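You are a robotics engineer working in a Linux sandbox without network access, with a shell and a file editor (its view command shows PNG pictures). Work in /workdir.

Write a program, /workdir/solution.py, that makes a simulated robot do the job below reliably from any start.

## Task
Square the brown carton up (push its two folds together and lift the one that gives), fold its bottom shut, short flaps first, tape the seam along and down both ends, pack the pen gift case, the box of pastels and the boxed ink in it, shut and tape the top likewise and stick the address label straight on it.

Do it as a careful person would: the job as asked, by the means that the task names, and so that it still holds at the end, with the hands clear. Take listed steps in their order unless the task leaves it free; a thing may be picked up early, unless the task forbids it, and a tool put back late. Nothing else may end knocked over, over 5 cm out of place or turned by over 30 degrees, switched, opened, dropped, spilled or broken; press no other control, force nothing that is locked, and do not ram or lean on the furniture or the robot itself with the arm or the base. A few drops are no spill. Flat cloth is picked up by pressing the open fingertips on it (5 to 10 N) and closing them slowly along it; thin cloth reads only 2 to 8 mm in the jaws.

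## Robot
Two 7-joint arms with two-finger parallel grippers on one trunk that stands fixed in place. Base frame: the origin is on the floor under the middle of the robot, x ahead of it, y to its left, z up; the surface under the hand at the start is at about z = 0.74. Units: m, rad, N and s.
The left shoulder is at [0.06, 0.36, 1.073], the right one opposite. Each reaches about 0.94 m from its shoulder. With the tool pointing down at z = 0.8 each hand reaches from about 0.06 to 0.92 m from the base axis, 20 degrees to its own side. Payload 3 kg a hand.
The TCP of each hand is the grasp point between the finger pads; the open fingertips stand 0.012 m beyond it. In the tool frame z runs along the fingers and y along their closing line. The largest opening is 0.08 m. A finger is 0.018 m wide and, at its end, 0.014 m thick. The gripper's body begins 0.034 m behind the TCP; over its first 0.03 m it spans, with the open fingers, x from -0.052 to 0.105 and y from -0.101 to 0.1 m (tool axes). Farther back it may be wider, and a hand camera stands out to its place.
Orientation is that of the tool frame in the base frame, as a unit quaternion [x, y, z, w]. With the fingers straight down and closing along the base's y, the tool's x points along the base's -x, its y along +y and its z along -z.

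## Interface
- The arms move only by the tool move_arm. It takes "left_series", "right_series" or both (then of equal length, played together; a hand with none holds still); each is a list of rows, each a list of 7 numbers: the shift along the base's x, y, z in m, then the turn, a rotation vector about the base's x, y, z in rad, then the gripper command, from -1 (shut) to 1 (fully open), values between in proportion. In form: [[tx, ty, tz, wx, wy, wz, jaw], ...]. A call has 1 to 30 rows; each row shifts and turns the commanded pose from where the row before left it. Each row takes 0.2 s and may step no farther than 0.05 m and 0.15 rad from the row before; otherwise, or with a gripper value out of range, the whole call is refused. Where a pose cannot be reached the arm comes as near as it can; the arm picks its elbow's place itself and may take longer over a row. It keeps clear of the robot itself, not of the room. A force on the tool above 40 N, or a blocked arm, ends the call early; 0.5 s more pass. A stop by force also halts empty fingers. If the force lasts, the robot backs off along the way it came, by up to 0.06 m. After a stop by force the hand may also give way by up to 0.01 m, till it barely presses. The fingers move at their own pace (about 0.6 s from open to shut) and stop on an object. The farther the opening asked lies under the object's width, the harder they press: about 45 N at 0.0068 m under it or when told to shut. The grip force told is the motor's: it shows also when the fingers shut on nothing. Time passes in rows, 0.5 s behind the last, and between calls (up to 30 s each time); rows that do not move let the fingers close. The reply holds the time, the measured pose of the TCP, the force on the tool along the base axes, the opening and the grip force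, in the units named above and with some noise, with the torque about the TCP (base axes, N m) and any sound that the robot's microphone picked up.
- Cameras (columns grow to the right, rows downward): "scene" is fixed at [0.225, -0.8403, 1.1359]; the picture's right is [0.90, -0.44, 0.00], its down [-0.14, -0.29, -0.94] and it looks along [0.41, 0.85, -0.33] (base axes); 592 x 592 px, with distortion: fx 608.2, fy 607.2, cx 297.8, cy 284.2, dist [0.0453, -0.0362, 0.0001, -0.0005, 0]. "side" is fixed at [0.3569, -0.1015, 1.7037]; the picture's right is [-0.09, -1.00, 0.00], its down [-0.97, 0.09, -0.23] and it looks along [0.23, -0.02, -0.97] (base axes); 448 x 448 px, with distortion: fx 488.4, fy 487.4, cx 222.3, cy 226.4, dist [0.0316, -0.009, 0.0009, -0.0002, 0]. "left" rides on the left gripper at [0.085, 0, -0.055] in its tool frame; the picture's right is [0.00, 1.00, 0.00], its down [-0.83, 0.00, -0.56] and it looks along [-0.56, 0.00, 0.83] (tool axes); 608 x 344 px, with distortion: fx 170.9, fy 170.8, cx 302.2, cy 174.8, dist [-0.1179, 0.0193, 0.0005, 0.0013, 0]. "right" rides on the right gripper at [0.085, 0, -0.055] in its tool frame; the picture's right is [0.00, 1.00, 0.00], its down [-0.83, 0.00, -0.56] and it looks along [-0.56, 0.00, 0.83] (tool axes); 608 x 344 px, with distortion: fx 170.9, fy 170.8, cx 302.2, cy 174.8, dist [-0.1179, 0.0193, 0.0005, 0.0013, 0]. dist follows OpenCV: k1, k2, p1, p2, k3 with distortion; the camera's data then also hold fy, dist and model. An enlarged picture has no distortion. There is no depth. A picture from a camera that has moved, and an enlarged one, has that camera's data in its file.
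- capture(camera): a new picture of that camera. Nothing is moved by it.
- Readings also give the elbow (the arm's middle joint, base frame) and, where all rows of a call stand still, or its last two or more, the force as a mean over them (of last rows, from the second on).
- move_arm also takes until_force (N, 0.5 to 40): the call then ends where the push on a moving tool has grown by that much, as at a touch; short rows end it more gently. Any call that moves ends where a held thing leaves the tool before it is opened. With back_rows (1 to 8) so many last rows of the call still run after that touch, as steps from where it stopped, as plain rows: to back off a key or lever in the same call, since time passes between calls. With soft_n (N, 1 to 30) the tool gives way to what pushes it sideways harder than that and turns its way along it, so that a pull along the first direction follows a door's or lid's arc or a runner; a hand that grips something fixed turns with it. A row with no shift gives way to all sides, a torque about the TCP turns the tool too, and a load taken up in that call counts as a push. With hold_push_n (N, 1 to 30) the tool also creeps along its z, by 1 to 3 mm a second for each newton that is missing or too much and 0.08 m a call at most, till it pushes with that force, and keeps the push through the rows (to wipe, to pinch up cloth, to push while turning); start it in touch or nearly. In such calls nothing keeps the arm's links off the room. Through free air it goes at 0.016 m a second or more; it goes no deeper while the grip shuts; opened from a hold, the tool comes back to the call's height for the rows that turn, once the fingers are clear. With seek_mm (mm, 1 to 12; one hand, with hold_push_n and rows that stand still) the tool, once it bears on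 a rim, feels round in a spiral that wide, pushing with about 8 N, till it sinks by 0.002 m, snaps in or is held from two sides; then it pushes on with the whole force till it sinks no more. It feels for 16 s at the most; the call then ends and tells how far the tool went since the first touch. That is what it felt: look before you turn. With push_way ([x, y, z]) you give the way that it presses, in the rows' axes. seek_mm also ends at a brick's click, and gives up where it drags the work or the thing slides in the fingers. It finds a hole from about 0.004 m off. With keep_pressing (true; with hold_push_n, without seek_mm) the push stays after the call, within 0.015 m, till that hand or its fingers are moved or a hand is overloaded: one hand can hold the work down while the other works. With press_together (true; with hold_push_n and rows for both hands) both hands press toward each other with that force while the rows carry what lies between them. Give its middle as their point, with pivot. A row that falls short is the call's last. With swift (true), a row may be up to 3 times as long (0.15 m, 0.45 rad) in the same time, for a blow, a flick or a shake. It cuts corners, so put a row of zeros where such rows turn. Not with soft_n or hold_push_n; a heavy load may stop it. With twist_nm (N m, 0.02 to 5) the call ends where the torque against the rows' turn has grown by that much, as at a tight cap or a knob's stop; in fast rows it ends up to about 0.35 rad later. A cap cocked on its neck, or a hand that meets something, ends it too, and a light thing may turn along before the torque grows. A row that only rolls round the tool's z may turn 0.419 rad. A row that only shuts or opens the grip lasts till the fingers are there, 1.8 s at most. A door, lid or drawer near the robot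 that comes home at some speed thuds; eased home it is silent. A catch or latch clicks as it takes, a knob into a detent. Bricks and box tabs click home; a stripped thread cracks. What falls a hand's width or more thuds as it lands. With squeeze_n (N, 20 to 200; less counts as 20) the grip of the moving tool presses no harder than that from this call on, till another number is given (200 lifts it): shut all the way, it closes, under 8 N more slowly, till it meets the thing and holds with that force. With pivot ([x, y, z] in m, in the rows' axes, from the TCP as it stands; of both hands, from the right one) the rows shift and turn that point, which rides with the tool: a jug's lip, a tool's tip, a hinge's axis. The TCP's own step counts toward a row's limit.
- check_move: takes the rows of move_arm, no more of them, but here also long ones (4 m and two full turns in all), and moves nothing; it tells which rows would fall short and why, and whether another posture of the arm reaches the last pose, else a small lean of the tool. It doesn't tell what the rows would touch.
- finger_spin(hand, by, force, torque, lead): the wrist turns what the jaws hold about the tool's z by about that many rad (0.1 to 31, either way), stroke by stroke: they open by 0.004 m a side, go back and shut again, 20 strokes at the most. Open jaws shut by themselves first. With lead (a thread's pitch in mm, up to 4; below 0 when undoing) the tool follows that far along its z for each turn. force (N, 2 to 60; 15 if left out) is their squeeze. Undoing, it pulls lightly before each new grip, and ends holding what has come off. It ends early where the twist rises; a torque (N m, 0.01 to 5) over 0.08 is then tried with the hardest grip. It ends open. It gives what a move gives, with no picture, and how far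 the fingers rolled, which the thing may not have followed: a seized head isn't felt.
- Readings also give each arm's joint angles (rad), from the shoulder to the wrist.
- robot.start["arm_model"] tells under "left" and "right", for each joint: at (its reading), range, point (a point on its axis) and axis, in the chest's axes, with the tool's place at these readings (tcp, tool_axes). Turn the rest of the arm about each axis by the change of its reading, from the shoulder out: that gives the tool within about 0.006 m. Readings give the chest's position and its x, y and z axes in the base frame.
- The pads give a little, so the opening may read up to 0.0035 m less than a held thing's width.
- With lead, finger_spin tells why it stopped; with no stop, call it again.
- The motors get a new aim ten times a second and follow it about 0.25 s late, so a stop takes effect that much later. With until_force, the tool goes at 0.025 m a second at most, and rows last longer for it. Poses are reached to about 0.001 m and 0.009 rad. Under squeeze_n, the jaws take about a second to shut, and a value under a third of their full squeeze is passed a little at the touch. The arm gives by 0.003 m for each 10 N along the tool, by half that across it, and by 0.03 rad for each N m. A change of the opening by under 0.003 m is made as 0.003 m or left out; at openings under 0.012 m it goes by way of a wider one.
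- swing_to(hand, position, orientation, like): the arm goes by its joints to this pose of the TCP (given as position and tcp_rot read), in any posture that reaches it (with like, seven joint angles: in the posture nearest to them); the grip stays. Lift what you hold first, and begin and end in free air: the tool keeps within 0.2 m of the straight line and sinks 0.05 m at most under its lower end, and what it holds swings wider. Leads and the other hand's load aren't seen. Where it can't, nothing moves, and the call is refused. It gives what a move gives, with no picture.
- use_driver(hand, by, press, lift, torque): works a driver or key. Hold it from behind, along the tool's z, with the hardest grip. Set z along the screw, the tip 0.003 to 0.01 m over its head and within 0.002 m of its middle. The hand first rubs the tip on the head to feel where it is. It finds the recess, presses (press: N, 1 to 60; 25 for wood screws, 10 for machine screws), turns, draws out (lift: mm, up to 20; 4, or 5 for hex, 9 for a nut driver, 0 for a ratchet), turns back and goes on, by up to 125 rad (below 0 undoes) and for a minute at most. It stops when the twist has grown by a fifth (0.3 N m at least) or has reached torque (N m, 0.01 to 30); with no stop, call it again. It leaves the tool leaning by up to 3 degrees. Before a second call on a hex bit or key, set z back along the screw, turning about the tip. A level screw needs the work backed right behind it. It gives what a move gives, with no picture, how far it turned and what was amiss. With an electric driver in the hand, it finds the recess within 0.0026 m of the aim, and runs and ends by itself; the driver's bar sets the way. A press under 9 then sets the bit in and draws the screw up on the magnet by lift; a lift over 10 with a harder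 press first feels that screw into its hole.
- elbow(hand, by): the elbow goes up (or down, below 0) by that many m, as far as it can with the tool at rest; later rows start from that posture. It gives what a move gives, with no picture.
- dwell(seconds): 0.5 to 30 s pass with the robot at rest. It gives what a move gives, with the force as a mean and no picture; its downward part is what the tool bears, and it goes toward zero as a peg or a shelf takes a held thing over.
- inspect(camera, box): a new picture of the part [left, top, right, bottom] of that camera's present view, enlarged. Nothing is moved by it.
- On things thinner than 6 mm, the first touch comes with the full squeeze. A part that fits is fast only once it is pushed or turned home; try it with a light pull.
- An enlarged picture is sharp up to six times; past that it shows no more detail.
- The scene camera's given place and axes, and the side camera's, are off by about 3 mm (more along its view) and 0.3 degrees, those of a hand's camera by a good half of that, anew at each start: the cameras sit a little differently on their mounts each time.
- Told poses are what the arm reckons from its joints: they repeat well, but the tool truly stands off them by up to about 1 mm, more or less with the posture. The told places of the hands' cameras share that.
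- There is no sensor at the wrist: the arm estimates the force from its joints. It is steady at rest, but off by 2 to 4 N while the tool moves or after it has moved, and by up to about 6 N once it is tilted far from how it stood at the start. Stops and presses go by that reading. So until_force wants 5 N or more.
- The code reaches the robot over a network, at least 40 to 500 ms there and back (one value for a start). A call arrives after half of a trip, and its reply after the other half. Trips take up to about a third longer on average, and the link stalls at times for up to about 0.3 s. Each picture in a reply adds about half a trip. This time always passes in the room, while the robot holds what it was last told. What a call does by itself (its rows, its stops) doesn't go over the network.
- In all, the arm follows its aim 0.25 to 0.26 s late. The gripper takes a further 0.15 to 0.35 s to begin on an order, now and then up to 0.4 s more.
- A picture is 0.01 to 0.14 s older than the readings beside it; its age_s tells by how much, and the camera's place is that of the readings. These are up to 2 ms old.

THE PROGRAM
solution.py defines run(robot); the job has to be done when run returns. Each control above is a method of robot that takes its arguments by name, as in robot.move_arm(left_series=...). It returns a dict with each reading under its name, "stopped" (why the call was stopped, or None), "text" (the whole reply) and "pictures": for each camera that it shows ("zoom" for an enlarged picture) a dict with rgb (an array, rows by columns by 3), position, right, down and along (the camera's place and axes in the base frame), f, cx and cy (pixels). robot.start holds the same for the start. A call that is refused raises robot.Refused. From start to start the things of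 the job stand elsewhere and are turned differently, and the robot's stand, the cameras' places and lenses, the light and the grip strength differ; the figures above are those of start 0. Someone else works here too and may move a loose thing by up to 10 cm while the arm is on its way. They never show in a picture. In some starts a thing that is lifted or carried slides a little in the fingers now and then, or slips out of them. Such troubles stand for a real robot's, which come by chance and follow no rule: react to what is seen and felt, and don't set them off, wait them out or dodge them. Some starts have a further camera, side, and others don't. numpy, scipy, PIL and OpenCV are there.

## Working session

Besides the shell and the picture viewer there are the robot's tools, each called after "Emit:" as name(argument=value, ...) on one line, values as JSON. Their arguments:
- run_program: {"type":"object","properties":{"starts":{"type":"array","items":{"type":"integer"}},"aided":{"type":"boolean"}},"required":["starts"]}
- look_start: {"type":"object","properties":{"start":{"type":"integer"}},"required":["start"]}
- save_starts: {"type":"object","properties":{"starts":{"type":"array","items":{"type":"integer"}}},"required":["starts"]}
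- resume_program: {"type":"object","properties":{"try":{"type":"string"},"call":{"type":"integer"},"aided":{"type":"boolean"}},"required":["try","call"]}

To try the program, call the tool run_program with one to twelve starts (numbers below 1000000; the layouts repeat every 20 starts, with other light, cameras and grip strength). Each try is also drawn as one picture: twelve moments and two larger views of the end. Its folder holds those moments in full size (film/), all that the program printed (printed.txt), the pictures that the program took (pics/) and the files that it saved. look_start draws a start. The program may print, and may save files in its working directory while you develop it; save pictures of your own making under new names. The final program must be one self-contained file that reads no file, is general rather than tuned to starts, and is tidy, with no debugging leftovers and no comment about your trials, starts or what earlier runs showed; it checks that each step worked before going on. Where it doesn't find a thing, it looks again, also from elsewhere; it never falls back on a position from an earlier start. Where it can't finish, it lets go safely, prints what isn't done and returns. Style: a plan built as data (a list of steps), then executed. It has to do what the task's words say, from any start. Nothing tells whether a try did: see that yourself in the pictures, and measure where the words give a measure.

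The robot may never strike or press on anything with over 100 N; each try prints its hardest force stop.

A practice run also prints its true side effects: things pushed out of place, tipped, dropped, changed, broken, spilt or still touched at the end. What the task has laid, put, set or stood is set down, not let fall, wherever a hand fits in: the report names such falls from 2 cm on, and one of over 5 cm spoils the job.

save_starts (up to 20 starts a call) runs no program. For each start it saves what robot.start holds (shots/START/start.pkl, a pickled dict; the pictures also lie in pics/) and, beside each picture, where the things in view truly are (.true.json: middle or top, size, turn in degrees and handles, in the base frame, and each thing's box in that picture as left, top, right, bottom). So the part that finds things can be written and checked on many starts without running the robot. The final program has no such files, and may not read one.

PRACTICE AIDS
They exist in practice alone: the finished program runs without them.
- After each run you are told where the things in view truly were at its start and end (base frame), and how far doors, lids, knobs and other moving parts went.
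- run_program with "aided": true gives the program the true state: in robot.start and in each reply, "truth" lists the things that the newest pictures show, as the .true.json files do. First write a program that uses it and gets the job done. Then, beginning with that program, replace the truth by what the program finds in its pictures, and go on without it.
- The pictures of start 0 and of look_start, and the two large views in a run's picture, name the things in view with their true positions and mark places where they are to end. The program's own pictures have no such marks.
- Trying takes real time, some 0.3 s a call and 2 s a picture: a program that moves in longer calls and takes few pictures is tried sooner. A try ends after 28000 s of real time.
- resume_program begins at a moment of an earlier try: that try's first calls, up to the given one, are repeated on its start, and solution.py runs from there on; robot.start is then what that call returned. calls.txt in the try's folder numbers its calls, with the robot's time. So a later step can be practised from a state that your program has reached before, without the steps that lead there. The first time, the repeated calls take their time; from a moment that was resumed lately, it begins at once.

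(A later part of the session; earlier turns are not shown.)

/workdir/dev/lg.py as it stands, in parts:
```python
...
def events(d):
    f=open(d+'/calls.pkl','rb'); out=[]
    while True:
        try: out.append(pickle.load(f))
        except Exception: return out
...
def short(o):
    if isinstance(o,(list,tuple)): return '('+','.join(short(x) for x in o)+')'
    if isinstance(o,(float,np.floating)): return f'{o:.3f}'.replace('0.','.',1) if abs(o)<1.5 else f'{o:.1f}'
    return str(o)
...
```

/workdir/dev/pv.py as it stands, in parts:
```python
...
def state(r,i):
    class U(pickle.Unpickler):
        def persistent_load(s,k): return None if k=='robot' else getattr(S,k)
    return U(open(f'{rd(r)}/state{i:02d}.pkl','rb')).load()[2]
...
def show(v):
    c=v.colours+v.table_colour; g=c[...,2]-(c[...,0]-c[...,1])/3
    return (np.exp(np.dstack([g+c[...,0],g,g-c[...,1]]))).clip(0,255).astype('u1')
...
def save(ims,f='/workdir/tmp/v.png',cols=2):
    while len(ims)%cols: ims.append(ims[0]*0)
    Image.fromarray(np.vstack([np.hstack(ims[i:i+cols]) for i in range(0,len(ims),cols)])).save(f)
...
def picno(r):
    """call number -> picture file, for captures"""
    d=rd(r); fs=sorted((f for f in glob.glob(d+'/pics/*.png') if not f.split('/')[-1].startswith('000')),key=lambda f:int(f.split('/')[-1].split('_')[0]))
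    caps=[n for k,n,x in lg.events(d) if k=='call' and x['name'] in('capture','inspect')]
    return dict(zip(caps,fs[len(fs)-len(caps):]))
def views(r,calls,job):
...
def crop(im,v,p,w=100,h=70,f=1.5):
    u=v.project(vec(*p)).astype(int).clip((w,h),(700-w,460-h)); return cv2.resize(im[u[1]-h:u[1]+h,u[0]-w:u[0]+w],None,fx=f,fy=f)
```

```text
truly, at the end (base frame, m): brown carton middle [0.457, -0.214, 0.79], turned 34.0 degrees; pen gift case middle [0.513, -0.299, 0.76], turned -134.0 degrees; brown carton inside top [0.497, -0.273, 0.748], turned 34.0 degrees; box of pastels middle [0.463, -0.272, 0.758], turned 46.0 degrees; boxed ink middle [0.49, -0.259, 0.798], turned -146.0 degrees; address label middle [0.489, -0.252, 0.84], turned -56.0 degrees; brown carton left top flap middle [0.438, -0.313, 0.834], turned to 90.0 degrees (shut 90.0, open 0.0); blue tape gun middle [0.569, -0.566, 0.769], turned 23.0 degrees; brown carton back top flap middle [0.517, -0.303, 0.838], turned to 90.3 degrees (shut 90.0, open 0.0); brown carton left wall middle [0.408, -0.333, 0.79], turned to 89.8 degrees (shut 90.0, open 0.0); brown carton back wall middle [0.537, -0.333, 0.79], turned to 90.2 degrees (shut 90.0, open 0.0); brown carton front top flap middle [0.477, -0.243, 0.838], turned to 90.3 degrees (shut 90.0, open 0.0); brown carton left bottom flap middle [0.438, -0.313, 0.745], turned to 89.7 degrees (shut 90.0, open 0.0); brown carton right top flap middle [0.556, -0.234, 0.834], turned to 90.0 degrees (shut 90.0, open 0.0); brown carton back bottom flap middle [0.517, -0.303, 0.742], turned to 90.0 degrees (shut 90.0, open 0.0); label feeder middle [0.684, 0.081, 0.777], turned -89.0 degrees
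truly, parts that move: brown carton back wall turns from 90 (shut) to 0 (open) degrees: 178 at the start, 45 to 178 on the way, 90.2 at the end; brown carton back bottom flap turns from 90 (shut) to 0 (open) degrees: 0 at the start, 0 to 90.3 on the way, 90 at the end; brown carton right bottom flap turns from 90 (shut) to 0 (open) degrees: -0 at the start, -0 to 158.2 on the way, 89.7 at the end; brown carton back top flap turns from 90 (shut) to 0 (open) degrees: 0 at the start, -136.3 to 90.4 on the way, 90.3 at the end; brown carton front bottom flap turns from 90 (shut) to 0 (open) degrees: 0 at the start, 0 to 90.4 on the way, 90 at the end; brown carton left wall turns from 90 (shut) to 0 (open) degrees: 2 at the start, 2 to 135 on the way, 89.8 at the end; brown carton front top flap turns from 90 (shut) to 0 (open) degrees: 0 at the start, -137.9 to 90.3 on the way, 90.3 at the end; brown carton left bottom flap turns from 90 (shut) to 0 (open) degrees: 0 at the start, 0 to 162.6 on the way, 89.7 at the end
legs [[40], [36]]
pack the pastels: stopped in row 3 (left hand): the held thing left the tool; the commanded pose is now the 
legs [[41, 61], [39, 60]]
Done.
```

```bash
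cd /workdir && python dev/lg.py 128_start81 | awk '/step \(7/{f=1} f' | grep -v "observe\|is_taped\|rise\|travel" | sed -n 1,42p | cut -c1-150
```

```text
## 151 [382] step (7, 'tape the bottom')
   153 find tape gun ((.593,-.662,4.8),None)
155 [391] hover:1438<take_gun |R 653,-656,850 F-1,-2,3
   156 hover tape gun (.594,-.662,5.0)
157 [396] take_gun:1687<tape |R 654,-657,770 F-2,0,2
158 [398] take_gun:1688<tape |R 654,-656,769 F-1,0,5 o22.0/21
159 [400] take_gun:1690<tape |R 655,-656,789 F-1,-1,-3 o22.0/20
160 [402] take_gun:1691<tape |R 654,-657,868 F-1,0,-2 o22.0/22
161 [406] take_gun:1692<tape |R 451,-589,1079 F0,-2,-3 o22.0/21
163 [416] approach:1359<lay |R 598,-211,1179 F-2,-4,-4 o22.0/21
164 [420] approach:1359<lay |R 618,-129,1041 F-3,-3,-3 o22.0/21
165 [422] reach_under:547<approach |L 403,-220,1035 F-2,1,1 SHORT l row 6 (row 6: the arm would meet the other arm; short by 0.021 m and 0
166 [424] reach_under:549<approach elbow |R 618,-130,1040 F-2,-4,-4 o22.0/21
167 [426] reach_under:547<approach |L 433,-285,976 F-3,0,1
168 [430] approach:1361<lay |L 433,-285,924 F-2,0,8
169 [431] hold_down:1351<approach |L 433,-285,924 F-2,0,9
170 [432] hold_down:1351<approach |L 433,-286,922 F-2,3,10
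171 [433] hold_down:1351<approach |L 433,-286,922 F-2,0,11
172 [434] hold_down:1351<approach |L 433,-286,922 F-1,1,12
173 [435] hold_down:1351<approach |L 433,-286,922 F-2,2,16
174 [436] hold_down:1351<approach |L 434,-286,921 F-2,3,17
175 [438] feel:1336<feel_wall |L 434,-286,921 F-2,2,17 |R 608,-139,1040 F-1,-3,-4 o22.0/21
176 [439] feel:1336<feel_wall |L 434,-286,921 F-2,2,17 |R 606,-140,1040 F-2,-4,-4 o22.0/21
177 [440] feel:1336<feel_wall |L 434,-286,921 F-2,2,17 |R 604,-142,1040 F-2,-3,-4 o22.0/21
178 [442] feel:1336<feel_wall |L 434,-286,921 F-3,2,18 |R 602,-143,1040 F-1,-4,-5 o22.0/21
179 [443] feel:1336<feel_wall |L 434,-286,921 F-2,2,17 |R 600,-145,1039 F-2,-3,-4 o22.0/21
180 [444] feel:1336<feel_wall |L 434,-286,921 F-2,2,17 |R 598,-146,1040 F-1,-2,-4 o22.0/21
181 [445] feel:1336<feel_wall |L 434,-286,921 F-2,2,17 |R 597,-148,1040 F0,0,-4 o22.0/21
182 [446] feel:1336<feel_wall |L 434,-286,921 F-2,2,17 |R 596,-149,1040 F0,0,-4 o22.0/21 heard rip
183 [447] feel:1336<feel_wall |L 434,-286,921 F-2,2,17 |R 594,-150,1039 F2,0,-4 o22.0/21
184 [449] feel:1336<feel_wall |L 434,-286,921 F-2,2,17 |R 592,-152,1039 F2,0,-4 o22.4/21
   184 feel  (-101.5,-35,-8,0)
185 [450] up_far_end:1366<lay |L 433,-286,922 F-2,1,17 |R 592,-152,1039 F2,1,-3 o27.6/21
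186 [457] up_far_end:1367<lay |L 433,-286,922 F-2,2,18 |R 579,-163,1112 F-2,-3,-4 o22.0/21
## 186 [457] trouble ('tape the bottom', 'the tape has not stuck to the far end')
188 [459] back_off:1854 |L 428,-288,952 F-1,0,0
189 [463] withdraw:1393<back_off |L 349,-94,1070 F0,0,0
190 [466] withdraw:1396<back_off |R 571,-326,1181 F-2,-3,-4 o22.0/21 heard snap
191 [472] lay_gun_down:1696<tape |R 449,-588,1080 F0,-1,-2 o22.0/21
192 [476] lay_gun_down:1697<tape |R 651,-657,869 F-1,-1,-2 o22.0/21
193 [480] lay_gun_down:1698<tape |R 650,-657,782 F-1,-2,1 o22.0/21
194 [482] lay_gun_down:1699<tape |R 651,-657,771 F-2,-1,-1 o22.0/21 STOP row 6 (right hand): F changed by as much as 
```

```bash
cd /workdir && cat > tmp/t19.py <<'E'
import sys; sys.path.insert(0,'/workdir/dev')
import lg,glob,numpy as np
for d in sorted(sum((glob.glob(f'/workdir/runs/{r}*') for r in sys.argv[1:]),[])):
    ev=lg.events(d); o=''; ops=[]
    for k,n,x in ev:
        if k!='call' or 'right_opening' not in x['r']: continue
        ch=[c[0] for c in x['chain']]; r=x['r']
        if 'take_gun' in ch and 'grip' in ch: o+=f"\n  g{r['right_grasp_force']:.0f}"; ops=[]
        if 'up_far_end' in ch and 'feel' in ch: ops.append((r['right_opening'],np.array(r['right_contact_force'])))
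        elif 'up_far_end' in ch:
            if ops: o+=f" n{len(ops)} d"+','.join('%.0f'%(1e5*(a-ops[0][0])) for a,_ in ops[-4:])+' F%.1f'%np.linalg.norm(ops[-1][1]-ops[0][1]); base=ops[0]; ops=[]
            o+=' | %.0f F%.1f %s'%(1e5*(r['right_opening']-base[0]),np.linalg.norm(r['right_contact_force']-base[1]),'rip' if 'rip' in str(r.get('heard')) else '')
    print(d.split('/')[-1],o.replace('\n',' ;;') if o.count('\n')<3 else o)
E
python tmp/t19.py 128
```

```text
128_start68  ;;  g31 n9 d0,0,0,30 F4.6 | 130 F5.6  | 0 F1.0 rip ;;  g30 n9 d0,0,0,30 F6.5 | 130 F7.3  | 0 F1.8 rip
128_start81 
  g21 n10 d0,0,0,40 F4.1 | 560 F5.3  | 0 F1.0 
  g21 n8 d0,0,0,40 F4.6 | 520 F6.2  | 0 F1.2 
  g21 n9 d0,0,0,40 F4.4 | 520 F6.2  | 0 F1.7 
  g21 n8 d0,0,0,40 F3.2 | 480 F4.3  | 0 F0.9 
  g21 n8 d0,0,0,40 F3.0 | 520 F5.5 rip | 0 F1.4 
128_start82  ;;  g25 n6 d0,0,0,20 F4.4 | 320 F4.5  | 0 F2.4 rip ;;  g24 n6 d0,0,0,20 F4.3 | 320 F4.2  | 0 F1.2 rip
128_start83  ;;  g30 n7 d0,0,0,20 F3.3 | 110 F6.1  | 0 F2.3 rip ;;  g29 n7 d0,0,0,20 F4.2 | 120 F6.6  | 0 F2.5 rip
128_start84  ;;  g25 n7 d0,0,0,20 F5.5 | 310 F7.3  | 0 F2.2 rip ;;  g25 n8 d0,0,10,30 F5.2 | 310 F8.8  | 0 F2.0 rip
128_start85  ;;  g28 n9 d0,0,0,40 F4.8 | 200 F5.3  | 0 F0.8 rip ;;  g29 n8 d0,0,0,40 F6.9 | 160 F6.9  | 0 F0.4 rip
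128_start86  ;;  g28 n9 d0,0,0,40 F4.4 | 240 F4.4  | 0 F1.5 rip ;;  g28 n9 d0,0,0,20 F5.5 | 220 F6.9  | 0 F1.8 rip
128_start89  ;;  g25 n8 d0,0,0,30 F5.3 | 360 F4.5 rip | 0 F1.5 rip ;;  g25 n8 d0,0,0,30 F4.9 | 340 F4.6 rip | 0 F0.9 rip
128_start93  ;;  g32 n10 d0,10,10,50 F7.3 | 170 F5.8  | 0 F1.5 rip ;;  g32 n10 d0,0,10,50 F3.8 | 160 F5.0  | 0 F1.7 rip
128_start97  ;;  g25 n10 d0,0,0,40 F4.4 | 360 F4.7 rip | 0 F2.3 rip ;;  g25 n10 d0,0,0,40 F6.1 | 320 F5.5 rip | 0 F1.8 rip
128_start98  ;;  g30 n9 d0,0,0,40 F4.8 | 160 F4.9  | 0 F2.4 rip ;;  g30 n9 d0,0,0,40 F6.3 | 160 F6.1  | 0 F1.6 rip
128_start99  ;;  g28 n8 d0,0,0,20 F5.9 | 160 F7.3  | 0 F1.0 rip ;;  g28 n8 d0,0,0,20 F4.4 | 160 F4.0  | 0 F0.9 rip
```

```bash
cd /workdir && python - <<'E'
import sys; sys.path.insert(0,'/workdir/dev')
import lg
for k,n,x in lg.events('/workdir/runs/128_start81'):
    if k=='call' and x['r'].get('heard'): print(n,'%.0f'%x['r']['time_s'],[c[0] for c in x['chain']][1:4],str(x['r']['heard'])[:150])
    if k=='trouble': print('##',n,x)
    if k=='observe' and n>150: print('  ',n,lg.short(x['carton'][0]),lg.short(x['carton'][2:]))
    if k=='feel': print('  ',n,'feel',lg.short(x['result']))
E
ls runs/128_start81/pics | sed -n 40,80p | tr '\n' ' '; python tmp/t19.py 114 115 121 126 127 | grep "g2[0-3]\|g1" | cut -c1-170
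```

```text
## 34 ('make room', "something is in the hand's way")
   151 (.465,-.258,219.7) (87.9,(42.4,46.6))
   151 (.464,-.258,220.2) (87.7,(55.2,94.7))
   151 (.465,-.258,219.7) (88.0,(42.4,46.6))
182 446 ['roll', 'feel', 'feel_wall'] rip
   184 feel (-101.5,-35,-8,0)
## 186 ('tape the bottom', 'the tape has not stuck to the far end')
190 466 ['withdraw', 'back_off'] snap
   204 (.456,-.265,222.1) (86.4,(55.8,96.9))
   204 (.457,-.266,221.6) (86.7,(42.7,46.9))
234 564 ['roll', 'feel', 'feel_wall'] rip
   235 feel (-106.5,-35,-8,0)
## 237 ('tape the bottom', 'the tape has not stuck to the far end')
241 583 ['withdraw', 'back_off'] snap
   255 (.455,-.264,221.9) (85.9,(55.8,96.2))
   255 (.456,-.265,221.2) (86.5,(41.5,46.5))
285 680 ['roll', 'feel', 'feel_wall'] rip
   287 feel (-104.0,-35,-8,0)
## 289 ('tape the bottom', 'the tape has not stuck to the far end')
293 700 ['withdraw', 'back_off'] snap
   307 (.447,-.272,224.0) (86.5,(57.8,92.6))
   307 (.448,-.272,223.3) (87.1,(41.6,45.8))
337 798 ['roll', 'feel', 'feel_wall'] rip
   338 feel (-106.5,-35,-8,0)
## 340 ('tape the bottom', 'the tape has not stuck to the far end')
344 816 ['withdraw', 'back_off'] snap
   358 (.442,-.276,223.9) (86.4,(56.7,95.0))
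   358 (.443,-.276,223.4) (86.9,(41.6,45.6))
   388 feel (-106.5,-35,-8,0)
389 915 ['roll', 'up_far_end', 'lay'] rip
   400 feel (-95,14,-5,0)
403 945 ['roll', 'along_seam', 'lay'] snap
## 404 ('tape the bottom', 'no tape came off the roll')
052_left.png 055_left.json 055_left.png 057_right.json 057_right.png 061_left.json 061_left.png 073_left.json 073_left.png 077_left.json 077_left.png 078_right.json 078_right.png 090_left.json 090_left.png 092_right.json 092_right.png 123_left.json 123_left.png 124_right.json 124_right.png 148_left.json 148_left.png 149_right.json 149_right.png 160_left.json 160_left.png 161_right.json 161_right.png 173_left.json 173_left.png 174_right.json 174_right.png 184_left.json 184_left.png 185_right.json 185_right.png 188_right.json 188_right.png 191_right.json 191_right.png 114_start24  ;;  g21
114_start28  ;;  g22
114_start39  ;;  g20
115_start24  ;;  g21 ;;  g22
  g22
  g22
  g22
  g22
  g22
  g20
  g20
  g20
  g20
  g19
126_start40  ;;  g22 n7 d0,0,0,40 F4.1 | 550 F5.9 rip | 0 F2.9 rip ;;  g21 n7 d0,0,0,40 F4.2 | 510 F5.2  | 0 F0.5 rip
126_start50  ;;  g24 n8 d0,0,0,20 F5.3 | 440 F5.8 rip | 0 F0.5 rip ;;  g23 n8 d0,0,0,20 F4.7 | 390 F6.3 rip | 0 F2.1 rip
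126_start51  ;;  g22 n8 d0,0,10,50 F5.0 | 520 F8.0 rip | 0 F1.6 rip ;;  g22 n8 d0,0,10,30 F2.4 | 480 F4.4  | 0 F1.6 rip
127_start61  ;;  g22 n6 d0,0,0,20 F5.8 | 460 F6.9 rip | 0 F1.6 rip
127_start79  ;;  g22 n6 d0,0,0,20 F3.8 | 480 F4.1  | 0 F0.4 rip
```

```bash
cd /workdir && python - <<'E'
import sys; sys.path.insert(0,'dev')
from pv import *
r='128_start81'; job=state(r,7); m=picno(r); cs=[c for c in m if c in(203,204,357,358)]; print(cs,[c for c in m if c>400])
vs=views(r,cs,job); save([crop(show(v),v,(0.48,-0.25,0.88),130,90,2.2) for v in vs],cols=2)
E
ls runs/128_start81/film; python dev/lg.py 128_start81 388 404 | cut -c1-130
```

```text
[203, 204, 357, 358] [405]
00_0s.png
01_43s.png
02_82s.png
03_133s.png
04_193s.png
05_273s.png
06_386s.png
07_509s.png
08_672s.png
09_769s.png
10_897s.png
11_992s.png
== /workdir/runs/128_start81
388 [913] feel:1336<feel_wall |L 414,-305,922 F-2,2,17 |R 567,-158,1040 F1,0,-3 o22.4/21
   388 feel  (-106.5,-35,-8,0)
389 [915] up_far_end:1366<lay |L 414,-306,922 F-3,1,16 |R 567,-158,1040 F3,0,-4 o27.2/21 heard rip
390 [921] up_far_end:1367<lay |L 414,-306,922 F-2,1,16 |R 552,-173,1112 F-2,-4,-5 o22.0/21
391 [922] feel:1336<along_seam |L 414,-306,922 F-2,1,16 |R 552,-173,1110 F-2,-4,-4 o22.0/21
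392 [923] feel:1336<along_seam |L 414,-306,922 F-2,1,16 |R 552,-173,1108 F-2,-4,-3 o22.0/21
393 [924] feel:1336<along_seam |L 414,-306,922 F-2,1,16 |R 552,-173,1106 F-2,-4,-3 o22.0/21
394 [926] feel:1336<along_seam |L 414,-306,922 F-2,1,16 |R 552,-173,1104 F-2,-4,-2 o22.0/21
395 [927] feel:1336<along_seam |L 414,-306,922 F-2,1,15 |R 552,-173,1102 F-2,-4,-3 o22.0/21
396 [928] feel:1336<along_seam |L 414,-306,922 F-2,1,16 |R 552,-173,1100 F-2,-4,-3 o22.0/21
397 [930] feel:1336<along_seam |L 414,-306,922 F-2,1,15 |R 552,-173,1097 F-2,-4,-3 o22.0/21
398 [931] feel:1336<along_seam |L 414,-306,922 F-3,1,15 |R 552,-174,1096 F-2,-4,-3 o22.0/21
399 [932] feel:1336<along_seam |L 414,-306,922 F-2,1,15 |R 552,-173,1094 F-1,-4,-1 o22.0/21
400 [933] feel:1336<along_seam |L 414,-306,922 F-2,1,15 |R 552,-173,1093 F-1,-3,3 o22.0/21
   400 feel  (-95,14,-5,0)
401 [935] along_seam:1373<lay |L 413,-306,922 F-2,3,15 |R 539,-186,1096 F-1,-2,8 o22.0/21
402 [938] along_seam:1374<lay |L 310,-195,1000 F-1,0,0 |R 539,-187,1096 F-2,-3,8 o22.0/21
403 [945] along_seam:1375<lay |R 375,-343,1099 F-2,-2,4 o22.0/21 heard snap
404 [950] along_seam:1375<lay |R 290,-423,1056 F-2,-3,3 o22.4/21
## 404 [950] trouble ('tape the bottom', 'no tape came off the roll')
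```

View /workdir/tmp/v.png

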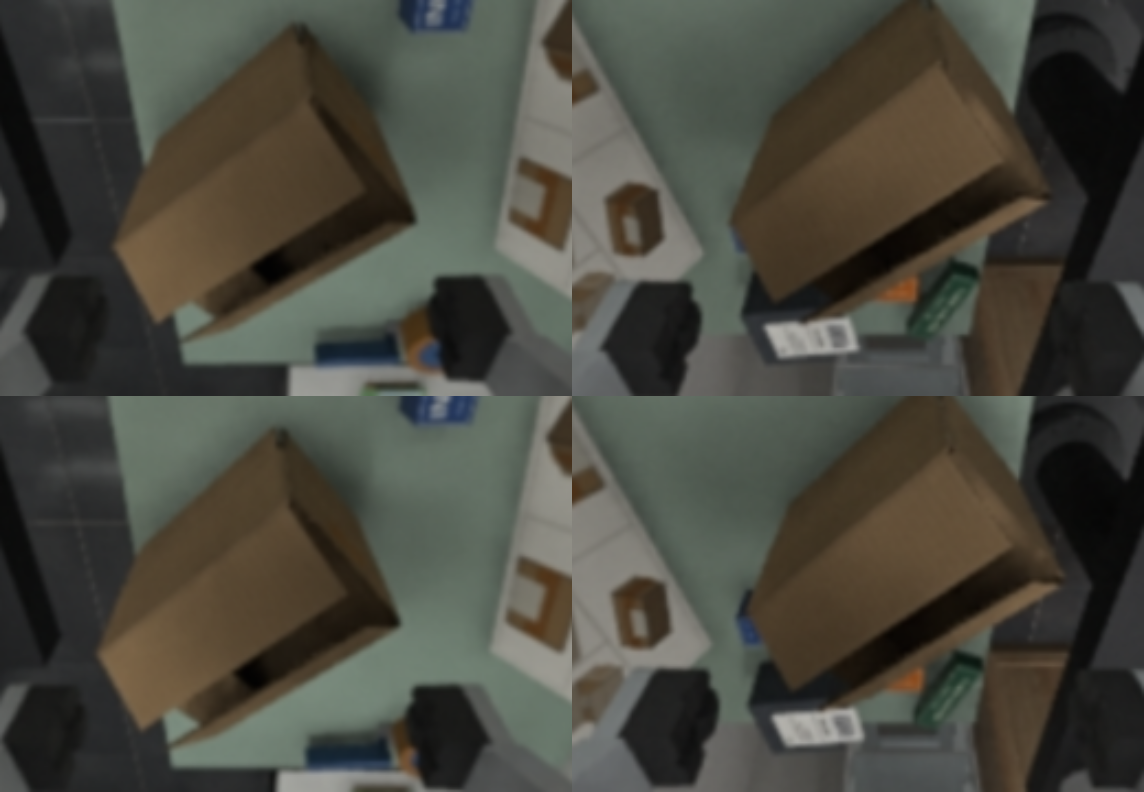

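```bash
cd /workdir && ls && wc -l src/*.py && cat dev/go
```

```text
dev
pics
runs
shots
solution.py
src
start0
tmp
  210 src/a_base.py
  163 src/b_vision.py
  225 src/c_motion.py
  236 src/d_find.py
  216 src/e_poses.py
  248 src/f_room.py
  629 src/g_job.py
 1927 total
#!/usr/bin/env python3
# go [plain] | go [from=RUN:STEP] [last=N] [stop=1] [snap=1]
import sys,glob,pickle
sys.path.insert(0,'/workdir/dev'); import mk
o=dict(a.split('=') if '=' in a else (a,1) for a in sys.argv[1:])
src=mk.source()
import lint; bad=lint.lint(); assert not bad,bad
if 'plain' not in o:
    res=None
    if 'from' in o:
        r,s=o['from'].split(':'); d=glob.glob(f'/workdir/runs/{r}*')[0]; res=f'{d}/state{int(s):02d}.pkl'
        f=open(d+'/calls.pkl','rb')
        while True:
            k,n,x=pickle.load(f)
            if k=='step' and x[0]==int(s): print('resume',d.split('/')[-1],'call',n,x); break
    src+=open('/workdir/dev/hook.py').read()+f"\nRESUME={res!r}; LAST={int(o.get('last',99))}; STOP_AT_TROUBLE={int(o.get('stop',0))}; SNAP={int(o.get('snap',0))}; AS={int(o.get('as',0))}\n"
if 'exp' in o: src+=f"AT={int(o.get('at',0))}\n"+open(o['exp']).read()
compile(src,'solution.py','exec'); open('/workdir/solution.py','w').write(src)
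```

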